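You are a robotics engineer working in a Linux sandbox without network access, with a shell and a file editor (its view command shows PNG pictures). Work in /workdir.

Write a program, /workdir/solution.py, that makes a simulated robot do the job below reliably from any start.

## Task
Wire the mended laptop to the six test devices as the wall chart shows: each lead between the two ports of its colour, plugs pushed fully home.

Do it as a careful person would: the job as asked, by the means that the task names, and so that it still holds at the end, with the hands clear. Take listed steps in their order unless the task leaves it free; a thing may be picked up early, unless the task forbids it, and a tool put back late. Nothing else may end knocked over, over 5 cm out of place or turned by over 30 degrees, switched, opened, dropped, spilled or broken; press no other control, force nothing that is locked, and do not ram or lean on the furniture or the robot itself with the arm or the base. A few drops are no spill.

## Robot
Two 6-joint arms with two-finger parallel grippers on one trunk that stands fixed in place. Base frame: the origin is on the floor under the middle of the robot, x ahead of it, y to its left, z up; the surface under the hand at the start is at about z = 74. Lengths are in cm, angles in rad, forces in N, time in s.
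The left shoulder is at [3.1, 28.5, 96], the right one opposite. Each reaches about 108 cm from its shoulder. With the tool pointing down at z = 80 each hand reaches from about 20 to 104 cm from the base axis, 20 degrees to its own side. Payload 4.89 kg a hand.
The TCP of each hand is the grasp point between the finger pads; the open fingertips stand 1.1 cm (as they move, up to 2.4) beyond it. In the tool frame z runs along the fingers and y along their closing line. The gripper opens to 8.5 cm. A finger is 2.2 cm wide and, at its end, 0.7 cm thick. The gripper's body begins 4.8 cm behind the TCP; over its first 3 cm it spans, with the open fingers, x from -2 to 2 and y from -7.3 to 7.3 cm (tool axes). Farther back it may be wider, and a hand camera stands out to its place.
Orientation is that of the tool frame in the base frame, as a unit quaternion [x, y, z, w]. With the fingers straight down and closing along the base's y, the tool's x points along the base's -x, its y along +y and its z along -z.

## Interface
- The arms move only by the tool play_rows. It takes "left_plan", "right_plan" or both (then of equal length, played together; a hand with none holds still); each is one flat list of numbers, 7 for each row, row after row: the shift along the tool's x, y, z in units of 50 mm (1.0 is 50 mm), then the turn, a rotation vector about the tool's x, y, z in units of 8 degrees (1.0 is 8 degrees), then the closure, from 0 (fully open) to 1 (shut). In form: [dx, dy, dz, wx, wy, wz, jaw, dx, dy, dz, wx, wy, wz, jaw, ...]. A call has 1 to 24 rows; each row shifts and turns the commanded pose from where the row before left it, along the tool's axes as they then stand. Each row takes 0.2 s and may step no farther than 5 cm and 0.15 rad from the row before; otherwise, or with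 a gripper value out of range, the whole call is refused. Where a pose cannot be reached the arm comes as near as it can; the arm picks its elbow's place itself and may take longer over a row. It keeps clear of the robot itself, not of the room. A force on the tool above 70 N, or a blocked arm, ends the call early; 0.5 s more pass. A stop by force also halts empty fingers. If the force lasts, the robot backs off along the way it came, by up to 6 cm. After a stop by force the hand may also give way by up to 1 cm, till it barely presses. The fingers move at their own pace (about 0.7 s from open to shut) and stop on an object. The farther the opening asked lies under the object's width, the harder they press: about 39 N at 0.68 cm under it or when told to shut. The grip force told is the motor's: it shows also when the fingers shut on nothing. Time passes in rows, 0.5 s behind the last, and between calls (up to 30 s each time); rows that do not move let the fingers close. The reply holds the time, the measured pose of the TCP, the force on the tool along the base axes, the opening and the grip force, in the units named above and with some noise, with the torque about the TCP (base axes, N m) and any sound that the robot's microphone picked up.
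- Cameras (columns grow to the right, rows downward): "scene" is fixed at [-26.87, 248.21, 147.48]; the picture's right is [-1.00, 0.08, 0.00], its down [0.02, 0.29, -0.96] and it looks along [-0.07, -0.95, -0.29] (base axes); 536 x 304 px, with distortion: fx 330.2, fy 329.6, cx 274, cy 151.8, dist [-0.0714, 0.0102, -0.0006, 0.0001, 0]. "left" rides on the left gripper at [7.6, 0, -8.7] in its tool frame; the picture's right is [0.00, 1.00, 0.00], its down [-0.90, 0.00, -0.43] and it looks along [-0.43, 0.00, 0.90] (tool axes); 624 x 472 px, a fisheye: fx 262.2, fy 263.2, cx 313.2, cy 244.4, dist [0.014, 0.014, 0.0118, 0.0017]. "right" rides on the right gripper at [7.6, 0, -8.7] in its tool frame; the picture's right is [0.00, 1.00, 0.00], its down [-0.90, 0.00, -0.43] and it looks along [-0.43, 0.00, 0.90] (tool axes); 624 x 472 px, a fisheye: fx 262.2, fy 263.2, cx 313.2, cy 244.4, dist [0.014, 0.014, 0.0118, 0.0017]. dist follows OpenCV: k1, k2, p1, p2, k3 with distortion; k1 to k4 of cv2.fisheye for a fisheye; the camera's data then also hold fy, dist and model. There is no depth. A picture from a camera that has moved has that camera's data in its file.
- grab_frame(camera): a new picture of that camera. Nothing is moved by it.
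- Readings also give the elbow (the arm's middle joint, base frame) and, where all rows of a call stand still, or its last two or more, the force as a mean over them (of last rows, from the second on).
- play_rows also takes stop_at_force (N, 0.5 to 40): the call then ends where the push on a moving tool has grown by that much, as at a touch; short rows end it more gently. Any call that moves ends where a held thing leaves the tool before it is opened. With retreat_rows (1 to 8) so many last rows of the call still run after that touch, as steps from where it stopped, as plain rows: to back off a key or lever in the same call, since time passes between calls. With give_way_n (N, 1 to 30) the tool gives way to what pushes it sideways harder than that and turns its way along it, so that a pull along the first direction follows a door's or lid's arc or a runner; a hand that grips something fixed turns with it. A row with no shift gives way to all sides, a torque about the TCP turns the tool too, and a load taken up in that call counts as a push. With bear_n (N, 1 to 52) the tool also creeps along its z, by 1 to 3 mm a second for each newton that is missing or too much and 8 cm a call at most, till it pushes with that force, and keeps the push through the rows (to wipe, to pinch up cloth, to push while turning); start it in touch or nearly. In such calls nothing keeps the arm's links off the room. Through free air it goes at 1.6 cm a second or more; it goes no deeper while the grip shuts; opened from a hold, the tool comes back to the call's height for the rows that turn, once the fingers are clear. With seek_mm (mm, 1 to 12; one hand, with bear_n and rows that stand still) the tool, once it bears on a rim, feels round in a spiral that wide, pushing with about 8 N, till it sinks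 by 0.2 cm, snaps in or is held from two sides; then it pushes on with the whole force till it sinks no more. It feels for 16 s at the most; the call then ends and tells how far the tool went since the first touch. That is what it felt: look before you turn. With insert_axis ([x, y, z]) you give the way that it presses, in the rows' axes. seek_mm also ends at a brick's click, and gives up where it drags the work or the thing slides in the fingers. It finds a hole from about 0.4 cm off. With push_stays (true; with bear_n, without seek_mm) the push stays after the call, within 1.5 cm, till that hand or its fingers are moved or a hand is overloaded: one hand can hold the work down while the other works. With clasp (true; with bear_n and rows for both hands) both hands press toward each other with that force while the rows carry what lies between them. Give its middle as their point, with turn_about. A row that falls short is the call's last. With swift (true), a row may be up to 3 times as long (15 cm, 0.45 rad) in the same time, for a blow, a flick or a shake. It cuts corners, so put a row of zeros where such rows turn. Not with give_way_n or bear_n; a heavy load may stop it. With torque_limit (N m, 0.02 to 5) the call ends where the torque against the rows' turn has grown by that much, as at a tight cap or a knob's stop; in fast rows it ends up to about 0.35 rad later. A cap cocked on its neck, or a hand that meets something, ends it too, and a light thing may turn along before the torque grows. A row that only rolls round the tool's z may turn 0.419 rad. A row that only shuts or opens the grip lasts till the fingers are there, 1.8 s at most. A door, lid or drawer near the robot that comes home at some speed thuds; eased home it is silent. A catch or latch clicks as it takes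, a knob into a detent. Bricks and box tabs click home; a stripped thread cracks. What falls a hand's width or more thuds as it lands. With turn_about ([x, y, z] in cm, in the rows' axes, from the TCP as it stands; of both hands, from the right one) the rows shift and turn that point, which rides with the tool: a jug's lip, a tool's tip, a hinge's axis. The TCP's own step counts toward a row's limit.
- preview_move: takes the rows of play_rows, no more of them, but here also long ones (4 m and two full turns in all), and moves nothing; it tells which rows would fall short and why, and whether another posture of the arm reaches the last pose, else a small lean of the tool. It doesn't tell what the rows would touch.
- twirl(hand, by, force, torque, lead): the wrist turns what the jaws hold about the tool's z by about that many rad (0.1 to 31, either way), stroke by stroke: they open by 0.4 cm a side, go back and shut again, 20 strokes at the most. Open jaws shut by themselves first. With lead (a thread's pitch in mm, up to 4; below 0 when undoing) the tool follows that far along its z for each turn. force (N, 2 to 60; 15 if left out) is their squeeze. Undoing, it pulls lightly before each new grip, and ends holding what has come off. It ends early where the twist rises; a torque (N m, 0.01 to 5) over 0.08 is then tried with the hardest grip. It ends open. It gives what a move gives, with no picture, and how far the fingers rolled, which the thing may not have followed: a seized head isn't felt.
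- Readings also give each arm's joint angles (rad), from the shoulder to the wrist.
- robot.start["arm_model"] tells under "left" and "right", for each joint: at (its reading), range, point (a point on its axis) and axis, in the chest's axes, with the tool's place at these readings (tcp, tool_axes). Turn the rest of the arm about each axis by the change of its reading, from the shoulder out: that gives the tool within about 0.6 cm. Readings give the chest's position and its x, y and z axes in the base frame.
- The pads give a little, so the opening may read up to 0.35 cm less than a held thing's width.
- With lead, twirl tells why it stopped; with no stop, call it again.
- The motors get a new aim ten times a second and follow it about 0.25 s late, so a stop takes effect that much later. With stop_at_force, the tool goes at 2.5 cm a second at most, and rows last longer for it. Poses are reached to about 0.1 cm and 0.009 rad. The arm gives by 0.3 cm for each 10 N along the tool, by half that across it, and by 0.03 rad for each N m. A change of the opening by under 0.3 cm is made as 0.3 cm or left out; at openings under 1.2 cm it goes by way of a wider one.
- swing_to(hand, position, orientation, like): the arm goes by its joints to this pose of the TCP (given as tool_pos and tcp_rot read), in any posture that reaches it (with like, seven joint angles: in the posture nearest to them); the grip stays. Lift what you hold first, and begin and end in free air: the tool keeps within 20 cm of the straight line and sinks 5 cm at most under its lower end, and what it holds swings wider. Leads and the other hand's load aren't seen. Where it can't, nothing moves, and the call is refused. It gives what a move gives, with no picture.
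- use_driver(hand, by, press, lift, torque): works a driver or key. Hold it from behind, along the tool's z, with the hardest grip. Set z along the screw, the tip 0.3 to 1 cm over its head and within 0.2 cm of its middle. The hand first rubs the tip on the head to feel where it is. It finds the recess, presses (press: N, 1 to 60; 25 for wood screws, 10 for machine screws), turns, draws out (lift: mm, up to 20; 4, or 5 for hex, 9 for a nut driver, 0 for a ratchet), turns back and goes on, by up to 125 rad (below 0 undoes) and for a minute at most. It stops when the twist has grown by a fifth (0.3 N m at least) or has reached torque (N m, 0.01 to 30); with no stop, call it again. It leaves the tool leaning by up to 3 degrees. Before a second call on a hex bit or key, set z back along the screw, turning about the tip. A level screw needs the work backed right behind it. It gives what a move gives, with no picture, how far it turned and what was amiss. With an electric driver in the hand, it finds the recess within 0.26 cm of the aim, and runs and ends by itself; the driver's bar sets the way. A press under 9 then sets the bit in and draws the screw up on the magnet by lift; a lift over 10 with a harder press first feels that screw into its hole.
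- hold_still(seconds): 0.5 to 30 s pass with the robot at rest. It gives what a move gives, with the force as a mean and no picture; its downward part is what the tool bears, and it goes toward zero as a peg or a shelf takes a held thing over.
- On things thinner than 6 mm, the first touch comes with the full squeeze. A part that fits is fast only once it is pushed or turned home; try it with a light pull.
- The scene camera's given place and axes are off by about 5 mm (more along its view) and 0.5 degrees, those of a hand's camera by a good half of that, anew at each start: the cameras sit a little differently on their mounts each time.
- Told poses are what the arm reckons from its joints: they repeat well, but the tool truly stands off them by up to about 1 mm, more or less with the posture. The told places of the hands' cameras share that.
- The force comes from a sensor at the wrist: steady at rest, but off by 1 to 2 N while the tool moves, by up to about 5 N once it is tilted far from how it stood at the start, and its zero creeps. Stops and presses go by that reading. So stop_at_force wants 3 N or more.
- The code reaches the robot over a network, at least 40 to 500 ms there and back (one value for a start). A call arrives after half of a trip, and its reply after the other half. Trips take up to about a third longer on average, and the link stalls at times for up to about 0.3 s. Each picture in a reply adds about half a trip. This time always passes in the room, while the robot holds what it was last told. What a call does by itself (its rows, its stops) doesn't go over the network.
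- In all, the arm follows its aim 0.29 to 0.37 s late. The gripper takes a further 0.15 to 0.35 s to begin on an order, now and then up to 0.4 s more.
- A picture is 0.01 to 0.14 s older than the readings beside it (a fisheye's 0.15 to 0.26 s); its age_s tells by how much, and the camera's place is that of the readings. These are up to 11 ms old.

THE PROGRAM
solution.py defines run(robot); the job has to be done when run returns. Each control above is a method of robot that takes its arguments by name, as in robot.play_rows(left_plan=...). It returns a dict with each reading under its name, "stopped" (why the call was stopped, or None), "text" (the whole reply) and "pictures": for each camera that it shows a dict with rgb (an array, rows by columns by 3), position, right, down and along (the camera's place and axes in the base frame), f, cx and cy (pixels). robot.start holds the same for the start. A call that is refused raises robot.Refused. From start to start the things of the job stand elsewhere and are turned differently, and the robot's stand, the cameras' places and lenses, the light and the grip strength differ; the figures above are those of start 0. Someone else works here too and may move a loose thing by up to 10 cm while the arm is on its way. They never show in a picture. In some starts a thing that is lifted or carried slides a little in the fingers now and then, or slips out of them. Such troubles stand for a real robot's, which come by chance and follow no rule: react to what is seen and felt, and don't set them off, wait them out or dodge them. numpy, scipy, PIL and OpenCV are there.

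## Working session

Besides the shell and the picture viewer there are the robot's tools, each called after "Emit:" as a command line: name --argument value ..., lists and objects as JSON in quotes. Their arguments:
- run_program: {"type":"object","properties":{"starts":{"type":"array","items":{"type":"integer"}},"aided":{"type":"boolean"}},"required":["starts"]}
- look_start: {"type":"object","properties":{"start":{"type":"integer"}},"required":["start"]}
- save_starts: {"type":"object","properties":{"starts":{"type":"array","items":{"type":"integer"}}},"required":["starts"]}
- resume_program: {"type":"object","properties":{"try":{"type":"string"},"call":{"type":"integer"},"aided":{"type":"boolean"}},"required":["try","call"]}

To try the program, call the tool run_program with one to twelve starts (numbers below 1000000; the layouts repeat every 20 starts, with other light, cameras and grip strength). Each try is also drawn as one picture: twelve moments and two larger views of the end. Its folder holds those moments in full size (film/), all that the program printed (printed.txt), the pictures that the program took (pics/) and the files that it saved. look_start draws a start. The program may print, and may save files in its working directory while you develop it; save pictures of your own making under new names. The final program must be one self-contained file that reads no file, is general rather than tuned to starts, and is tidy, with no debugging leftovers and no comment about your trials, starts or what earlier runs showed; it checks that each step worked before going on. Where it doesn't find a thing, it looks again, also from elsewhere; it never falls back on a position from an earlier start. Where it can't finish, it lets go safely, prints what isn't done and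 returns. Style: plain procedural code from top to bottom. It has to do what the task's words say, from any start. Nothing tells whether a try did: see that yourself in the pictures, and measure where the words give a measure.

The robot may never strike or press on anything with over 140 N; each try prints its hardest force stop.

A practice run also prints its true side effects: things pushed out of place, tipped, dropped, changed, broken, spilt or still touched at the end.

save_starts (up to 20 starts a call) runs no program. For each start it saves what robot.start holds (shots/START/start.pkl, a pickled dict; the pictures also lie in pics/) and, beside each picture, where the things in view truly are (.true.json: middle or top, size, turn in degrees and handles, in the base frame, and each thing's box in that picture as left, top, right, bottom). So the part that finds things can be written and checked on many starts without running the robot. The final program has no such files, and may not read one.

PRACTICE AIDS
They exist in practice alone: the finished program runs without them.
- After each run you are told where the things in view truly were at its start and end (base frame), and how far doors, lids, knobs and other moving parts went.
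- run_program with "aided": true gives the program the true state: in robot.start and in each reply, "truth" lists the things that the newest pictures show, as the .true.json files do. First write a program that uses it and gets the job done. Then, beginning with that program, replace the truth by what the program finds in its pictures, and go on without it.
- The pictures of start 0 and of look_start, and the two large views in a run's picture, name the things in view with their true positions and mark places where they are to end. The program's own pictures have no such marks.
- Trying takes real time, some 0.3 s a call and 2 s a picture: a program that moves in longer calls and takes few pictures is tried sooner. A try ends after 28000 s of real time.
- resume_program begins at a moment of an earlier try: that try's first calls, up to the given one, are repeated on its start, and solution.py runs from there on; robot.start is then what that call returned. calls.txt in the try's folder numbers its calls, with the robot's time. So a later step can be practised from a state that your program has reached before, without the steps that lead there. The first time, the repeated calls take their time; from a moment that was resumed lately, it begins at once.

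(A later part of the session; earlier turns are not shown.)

Emit:
run_program --starts '[80,83,84,87,89,90,94,96]'

```text
start 80: the program ran to its end; ended at 924 s after 382 calls; force stops 0; side effects: none; picture: runs/022_start80/film.png
truly, at the start (base frame, cm): yellow lead middle [49.7, 21.4, 74.3]; yellow plug middle [62.5, 23.6, 74.5], turned -65.0 degrees; yellow plug middle [59.8, 29.6, 74.5], turned -65.0 degrees; blue lead middle [52.5, 0.0, 74.4]; blue plug middle [65.3, -3.2, 74.7], turned -94.0 degrees; blue plug middle [65.2, 3.1, 74.6], turned -87.0 degrees; purple lead middle [49.3, 11.3, 74.4]; purple plug middle [61.2, 8.3, 74.5], turned -87.0 degrees; purple plug middle [62.5, 14.3, 74.5], turned -83.0 degrees; red lead middle [47.0, -25.2, 74.3]; red plug middle [60.0, -24.4, 74.5], turned -101.0 degrees; red plug middle [58.7, -30.9, 74.5], turned -101.0 degrees; white lead middle [55.3, -6.3, 74.3]; white plug middle [67.7, -10.3, 74.5], turned -120.0 degrees; white plug middle [64.1, -15.8, 74.5], turned -121.0 degrees; green lead middle [49.2, -43.4, 74.3]
truly, at the end (base frame, cm): yellow lead middle [61.2, 15.3, 76.4]; yellow plug middle [71.7, 1.0, 78.3], turned -90.0 degrees; yellow plug middle [71.7, 29.5, 78.3], turned -90.0 degrees; blue lead middle [59.8, 5.0, 75.8]; blue plug middle [72.0, -3.0, 78.3], turned -90.0 degrees; blue plug middle [72.0, 13.0, 78.3], turned -90.0 degrees; purple lead middle [61.1, 7.1, 76.4]; purple plug middle [71.7, -7.0, 78.3], turned -90.0 degrees; purple plug middle [71.7, 21.2, 78.3], turned -90.0 degrees; red lead middle [61.1, -25.1, 76.4]; red plug middle [71.7, -11.0, 78.3], turned -90.0 degrees; red plug middle [71.7, -39.2, 78.3], turned -90.0 degrees; white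 lead middle [59.7, -22.9, 75.9]; white plug middle [71.7, -15.0, 78.3], turned -90.0 degrees; white plug middle [71.7, -31.0, 78.3], turned -90.0 degrees; green lead middle [61.3, -33.2, 76.4]

start 83: the program ran to its end; ended at 946 s after 416 calls; force stops 0; side effects: none; picture: runs/022_start83/film.png
truly, at the start (base frame, cm): yellow lead middle [51.5, 29.6, 74.3]; yellow plug middle [64.1, 26.1, 74.5], turned -91.0 degrees; yellow plug middle [64.2, 32.7, 74.5], turned -91.0 degrees; blue lead middle [51.3, 2.8, 74.3]; blue plug middle [63.8, -1.0, 74.6], turned -95.0 degrees; blue plug middle [64.4, 5.5, 74.6], turned -94.0 degrees; purple lead middle [46.9, 13.6, 74.3]; purple plug middle [58.7, 9.8, 74.5], turned -94.0 degrees; purple plug middle [60.1, 16.0, 74.5], turned -91.0 degrees; red lead middle [55.2, -23.9, 74.3]; red plug middle [67.9, -21.2, 74.5], turned -93.0 degrees; red plug middle [67.6, -27.8, 74.5], turned -93.0 degrees; white lead middle [53.1, -9.2, 74.3]; white plug middle [65.4, -4.7, 74.5], turned -85.0 degrees; white plug middle [66.0, -11.3, 74.5], turned -85.0 degrees; green lead middle [53.6, -46.9, 74.3]
truly, at the end (base frame, cm): yellow lead middle [61.2, 20.2, 76.4]; yellow plug middle [71.7, 6.0, 78.3], turned -90.0 degrees; yellow plug middle [71.7, 34.5, 78.3], turned -90.0 degrees; blue lead middle [59.8, 9.8, 75.9]; blue plug middle [72.0, 2.0, 78.3], turned -90.0 degrees; blue plug middle [72.0, 18.0, 78.3], turned -90.0 degrees; purple lead middle [61.1, 12.1, 76.4]; purple plug middle [71.7, -2.0, 78.3], turned -90.0 degrees; purple plug middle [71.7, 26.2, 78.3], turned -90.0 degrees; red lead middle [61.1, -20.1, 76.4]; red plug middle [71.7, -6.0, 78.3], turned -90.0 degrees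; red plug middle [71.7, -34.2, 78.3], turned -90.0 degrees; white lead middle [59.7, -18.1, 75.9]; white plug middle [71.7, -10.0, 78.3], turned -90.0 degrees; white plug middle [71.7, -26.0, 78.3], turned -90.0 degrees; green lead middle [61.3, -28.3, 76.4]

start 84: the program ran to its end; ended at 1090 s after 452 calls; force stops 0; side effects: none; picture: runs/022_start84/film.png
truly, at the start (base frame, cm): yellow lead middle [44.1, 20.2, 74.3]; yellow plug middle [54.3, 12.2, 74.5], turned -113.0 degrees; yellow plug middle [56.9, 18.2, 74.5], turned -113.0 degrees; blue lead middle [54.8, -2.8, 74.4]; blue plug middle [67.3, -7.0, 74.6], turned -94.0 degrees; blue plug middle [67.8, -0.4, 74.6], turned -94.0 degrees; purple lead middle [48.7, 5.8, 74.4]; purple plug middle [60.9, 5.4, 74.5], turned -77.0 degrees; purple plug middle [61.2, 11.3, 74.5], turned -79.0 degrees; red lead middle [52.7, -32.2, 74.3]; red plug middle [63.5, -24.9, 74.5], turned -71.0 degrees; red plug middle [65.7, -31.2, 74.5], turned -71.0 degrees; white lead middle [50.3, -17.4, 74.3]; white plug middle [62.1, -11.9, 74.5], turned -80.0 degrees; white plug middle [63.3, -18.4, 74.5], turned -80.0 degrees; green lead middle [53.0, -47.4, 74.3]
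truly, at the end (base frame, cm): yellow lead middle [61.2, 15.2, 76.3]; yellow plug middle [71.7, 1.0, 78.3], turned -90.0 degrees; yellow plug middle [71.7, 29.5, 78.3], turned -90.0 degrees; blue lead middle [60.0, 5.9, 75.7]; blue plug middle [72.0, -3.0, 78.3], turned -90.0 degrees; blue plug middle [72.0, 13.0, 78.3], turned -90.0 degrees; purple lead middle [61.2, 7.1, 76.2]; purple plug middle [71.7, -7.0, 78.3], turned -90.0 degrees; purple plug middle [71.7, 21.2, 78.3], turned -90.0 degrees; red lead middle [61.1, -25.1, 76.4]; red plug middle [71.7, -11.0, 78.3], turned -90.0 degrees; red plug middle [71.7, -39.2, 78.3], turned -90.0 degrees; white lead middle [59.7, -23.1, 75.8]; white plug middle [71.7, -15.0, 78.3], turned -90.0 degrees; white plug middle [71.7, -31.0, 78.3], turned -90.0 degrees; green lead middle [61.3, -33.3, 76.4]

start 87: the program ran to its end; ended at 971 s after 412 calls; force stops 0; side effects: none; picture: runs/022_start87/film.png
truly, at the start (base frame, cm): yellow lead middle [52.1, 35.8, 74.3]; yellow plug middle [61.0, 26.2, 74.5], turned -123.0 degrees; yellow plug middle [64.5, 31.8, 74.5], turned -123.0 degrees; blue lead middle [47.4, -1.1, 74.5]; blue plug middle [60.0, -2.2, 74.6], turned -81.0 degrees; blue plug middle [60.1, 3.9, 74.6], turned -77.0 degrees; purple lead middle [49.3, 14.6, 74.3]; purple plug middle [62.3, 13.7, 74.5], turned -80.0 degrees; purple plug middle [61.1, 20.2, 74.5], turned -80.0 degrees; red lead middle [51.7, -17.7, 74.3]; red plug middle [64.7, -19.1, 74.5], turned -112.0 degrees; red plug middle [62.3, -25.3, 74.5], turned -111.0 degrees; white lead middle [48.8, -9.2, 74.4]; white plug middle [63.3, -8.1, 74.5], turned -98.0 degrees; white plug middle [59.1,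 -14.5, 74.5], turned -94.0 degrees; green lead middle [49.9, -30.3, 74.3]
truly, at the end (base frame, cm): yellow lead middle [61.2, 20.2, 76.4]; yellow plug middle [71.7, 6.0, 78.3], turned -90.0 degrees; yellow plug middle [71.7, 34.5, 78.3], turned -90.0 degrees; blue lead middle [59.8, 9.8, 75.8]; blue plug middle [72.0, 2.0, 78.3], turned -90.0 degrees; blue plug middle [72.0, 18.0, 78.3], turned -90.0 degrees; purple lead middle [61.1, 12.1, 76.4]; purple plug middle [71.7, -2.0, 78.3], turned -90.0 degrees; purple plug middle [71.7, 26.2, 78.3], turned -90.0 degrees; red lead middle [61.1, -20.2, 76.4]; red plug middle [71.7, -6.0, 78.3], turned -90.0 degrees; red plug middle [71.7, -34.2, 78.3], turned -90.0 degrees; white lead middle [59.7, -18.0, 75.9]; white plug middle [71.7, -10.0, 78.3], turned -90.0 degrees; white plug middle [71.7, -26.0, 78.3], turned -90.0 degrees; green lead middle [61.3, -28.3, 76.4]

start 89: the program ran to its end; ended at 1033 s after 426 calls; force stops 0; side effects: none; picture: runs/022_start89/film.png
truly, at the start (base frame, cm): yellow lead middle [49.6, 28.6, 74.4]; yellow plug middle [62.5, 29.7, 74.5], turned -73.0 degrees; yellow plug middle [60.4, 35.9, 74.5], turned -69.0 degrees; blue lead middle [55.2, 6.3, 74.3]; blue plug middle [68.1, 3.7, 74.6], turned -87.0 degrees; blue plug middle [67.7, 10.3, 74.6], turned -87.0 degrees; purple lead middle [50.5, 18.7, 74.3]; purple plug middle [63.1, 15.3, 74.5], turned -91.0 degrees; purple plug middle [63.0, 21.8, 74.5], turned -84.0 degrees; red lead middle [56.7, -24.7, 74.3]; red plug middle [67.4, -19.6, 74.5], turned -82.0 degrees; red plug middle [70.4, -24.4, 74.5], turned -78.0 degrees; white lead middle [58.9, -11.6, 74.3]; white plug middle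 [71.1, -5.5, 74.5], turned -68.0 degrees; white plug middle [71.3, -12.9, 74.5], turned -81.0 degrees; green lead middle [54.5, -36.1, 74.3]
truly, at the end (base frame, cm): yellow lead middle [66.2, 25.2, 76.4]; yellow plug middle [76.7, 11.0, 78.3], turned -90.0 degrees; yellow plug middle [76.7, 39.5, 78.3], turned -90.0 degrees; blue lead middle [64.8, 15.0, 75.9]; blue plug middle [77.0, 7.0, 78.3], turned -90.0 degrees; blue plug middle [77.0, 23.0, 78.3], turned -90.0 degrees; purple lead middle [66.1, 17.1, 76.4]; purple plug middle [76.7, 3.0, 78.3], turned -90.0 degrees; purple plug middle [76.7, 31.2, 78.3], turned -90.0 degrees; red lead middle [66.1, -15.1, 76.4]; red plug middle [76.7, -1.0, 78.3], turned -90.0 degrees; red plug middle [76.7, -29.2, 78.3], turned -90.0 degrees; white lead middle [64.7, -13.1, 75.8]; white plug middle [76.7, -5.0, 78.3], turned -90.0 degrees; white plug middle [76.7, -21.0, 78.3], turned -90.0 degrees; green lead middle [66.3, -23.2, 76.4]

start 90: the program ran to its end; ended at 942 s after 448 calls; force stops 0; side effects: none; picture: runs/022_start90/film.png
truly, at the start (base frame, cm): yellow lead middle [56.7, 39.2, 74.3]; yellow plug middle [64.8, 29.0, 74.5], turned -127.0 degrees; yellow plug middle [68.8, 34.3, 74.5], turned -127.0 degrees; blue lead middle [54.9, -3.4, 74.4]; blue plug middle [67.3, -0.9, 74.6], turned -64.0 degrees; blue plug middle [65.4, 5.5, 74.6], turned -67.0 degrees; purple lead middle [56.6, 15.6, 74.3]; purple plug middle [68.5, 10.3, 74.5], turned -100.0 degrees; purple plug middle [69.6, 16.8, 74.5], turned -100.0 degrees; red lead middle [59.2, -18.0, 74.3]; red plug middle [72.1, -19.9, 74.5], turned -113.0 degrees; red plug middle [69.5, -26.0, 74.5], turned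 -114.0 degrees; white lead middle [55.4, -11.7, 74.5]; white plug middle [68.8, -8.4, 74.5], turned -85.0 degrees; white plug middle [67.3, -14.4, 74.5], turned -89.0 degrees; green lead middle [56.1, -35.3, 74.3]
truly, at the end (base frame, cm): yellow lead middle [66.2, 20.3, 76.3]; yellow plug middle [76.7, 6.0, 78.3], turned -90.0 degrees; yellow plug middle [76.7, 34.5, 78.3], turned -90.0 degrees; blue lead middle [64.8, 10.3, 75.8]; blue plug middle [77.0, 2.0, 78.3], turned -90.0 degrees; blue plug middle [77.0, 18.0, 78.3], turned -90.0 degrees; purple lead middle [66.1, 12.1, 76.3]; purple plug middle [76.7, -2.0, 78.3], turned -90.0 degrees; purple plug middle [76.7, 26.2, 78.3], turned -90.0 degrees; red lead middle [66.2, -20.1, 76.3]; red plug middle [76.7, -6.0, 78.3], turned -90.0 degrees; red plug middle [76.7, -34.1, 78.3], turned -90.0 degrees; white lead middle [65.8, -15.6, 75.7]; white plug middle [76.7, -10.0, 78.3], turned -90.0 degrees; white plug middle [76.7, -26.0, 78.3], turned -90.0 degrees; green lead middle [66.3, -28.3, 76.2]

start 94: the program ran to its end; ended at 952 s after 427 calls; force stops 0; side effects: none; picture: runs/022_start94/film.png
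truly, at the start (base frame, cm): yellow lead middle [53.8, 30.8, 74.3]; yellow plug middle [66.8, 31.7, 74.5], turned -72.0 degrees; yellow plug middle [64.7, 37.9, 74.5], turned -72.0 degrees; blue lead middle [60.0, 12.0, 74.5]; blue plug middle [71.3, 9.6, 74.6], turned -108.0 degrees; blue plug middle [73.3, 15.9, 74.6], turned -108.0 degrees; purple lead middle [53.4, 14.7, 74.3]; purple plug middle [66.0, 17.6, 74.5], turned -62.0 degrees; purple plug middle [63.0, 23.5, 74.5], turned -62.0 degrees; red lead middle [59.5, -19.5, 74.3]; red plug middle [71.9, -17.3, 74.5], turned -92.0 degrees; red plug middle [72.1, -23.6, 74.5], turned -95.0 degrees; white lead middle [58.6, -7.0, 74.3]; white plug middle [72.2, -5.4, 74.5], turned -87.0 degrees; white plug middle [69.8, -11.8, 74.5], turned -99.0 degrees; green lead middle [58.6, -39.0, 74.3]
truly, at the end (base frame, cm): yellow lead middle [66.3, 25.3, 76.2]; yellow plug middle [76.7, 11.0, 78.3], turned -90.0 degrees; yellow plug middle [76.7, 39.5, 78.3], turned -90.0 degrees; blue lead middle [65.3, 12.3, 76.0]; blue plug middle [77.0, 7.0, 78.3], turned -90.0 degrees; blue plug middle [77.0, 23.0, 78.3], turned -90.0 degrees; purple lead middle [66.2, 17.1, 76.2]; purple plug middle [76.7, 3.0, 78.3], turned -90.0 degrees; purple plug middle [76.7, 31.2, 78.3], turned -90.0 degrees; red lead middle [66.1, -15.1, 76.3]; red plug middle [76.7, -1.0, 78.3], turned -90.0 degrees; red plug middle [76.7, -29.2, 78.3], turned -90.0 degrees; white lead middle [64.7, -13.2, 75.8]; white plug middle [76.7, -5.0, 78.3], turned -90.0 degrees; white plug middle [76.7, -21.0, 78.3], turned -90.0 degrees; green lead middle [66.3, -23.2, 76.3]

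start 96: the program ran to its end; ended at 1115 s after 497 calls; force stops 0; side effects: none; picture: runs/022_start96/film.png
truly, at the start (base frame, cm): yellow lead middle [55.9, 31.2, 74.3]; yellow plug middle [68.8, 30.0, 74.5], turned -81.0 degrees; yellow plug middle [67.8, 36.5, 74.5], turned -81.0 degrees; blue lead middle [50.0, 8.2, 74.3]; blue plug middle [60.7, 0.6, 74.6], turned -110.0 degrees; blue plug middle [63.1, 6.7, 74.6], turned -110.0 degrees; purple lead middle [48.8, 12.6, 74.4]; purple plug middle [61.7, 11.5, 74.6], turned -81.0 degrees; purple plug middle [60.7, 18.1, 74.5], turned -82.0 degrees; red lead middle [45.5, -16.1, 74.3]; red plug middle [57.9, -12.3, 74.5], turned -88.0 degrees; red plug middle [58.2, -18.9, 74.5], turned -87.0 degrees; white lead middle [52.9, -11.1, 74.3]; white plug middle [64.3, -4.7, 74.5], turned -78.0 degrees; white plug middle [65.6, -11.1, 74.5], turned -78.0 degrees; green lead middle [46.5, -35.4, 74.3]
truly, at the end (base frame, cm): yellow lead middle [61.2, 20.2, 76.4]; yellow plug middle [71.7, 6.0, 78.3], turned -90.0 degrees; yellow plug middle [71.7, 34.5, 78.3], turned -90.0 degrees; blue lead middle [59.8, 9.8, 75.9]; blue plug middle [72.0, 2.0, 78.3], turned -90.0 degrees; blue plug middle [72.0, 18.0, 78.3], turned -90.0 degrees; purple lead middle [61.1, 12.1, 76.4]; purple plug middle [71.7, -2.0, 78.3], turned -90.0 degrees; purple plug middle [71.7, 26.2, 78.3], turned -90.0 degrees; red lead middle [61.4, -20.1, 76.2]; red plug middle [71.7, -6.0, 78.3], turned -90.0 degrees; red plug middle [71.7, -34.2, 78.3], turned -90.0 degrees; white lead middle [59.9, -16.9, 75.9]; white plug middle [71.7, -10.0, 78.3], turned -90.0 degrees; white plug middle [71.7, -26.0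, 78.3], turned -90.0 degrees; green lead middle [61.3, -28.3, 76.2]
```

```bash
cd /workdir; cat runs/021_*/printed.txt runs/022_*/printed.txt | wc -c; python dev/green.py runs/022_* runs/021_start81; cmp solution.py runs/022_start96/solution.py && echo final-is-what-ran
```

```text
0
runs/022_start80 [('385_right.png', -0.08), ('360_right.png', -0.01)]
runs/022_start83 [('419_right.png', -0.02), ('396_right.png', -0.05)]
runs/022_start84 [('459_right.png', -0.11), ('436_right.png', 0.02)]
runs/022_start87 [('415_right.png', -0.06), ('392_right.png', 0.15)]
runs/022_start89 [('431_right.png', -0.06), ('408_right.png', 0.07)]
runs/022_start90 [('451_right.png', -0.13), ('427_right.png', -0.02)]
runs/022_start94 [('432_right.png', -0.03), ('408_right.png', 0.09)]
runs/022_start96 [('504_right.png', -0.1), ('481_right.png', -0.01)]
runs/021_start81 [('467_right.png', -0.12), ('443_right.png', -0.06)]
final-is-what-ran
```

View /workdir/v/m.png

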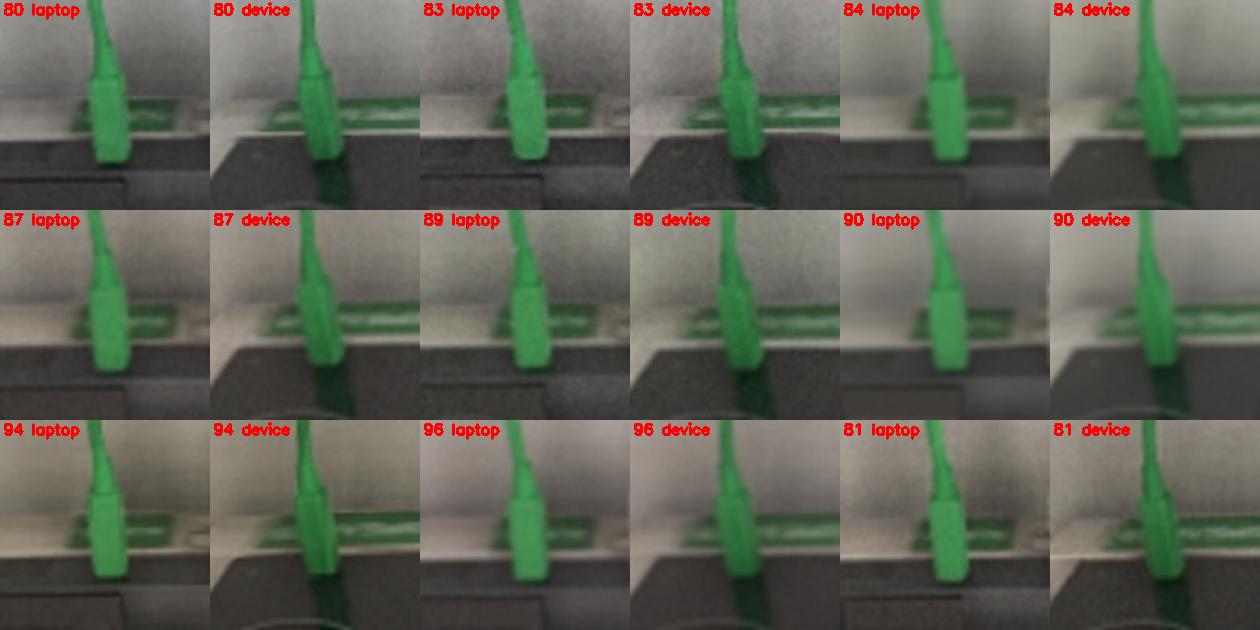

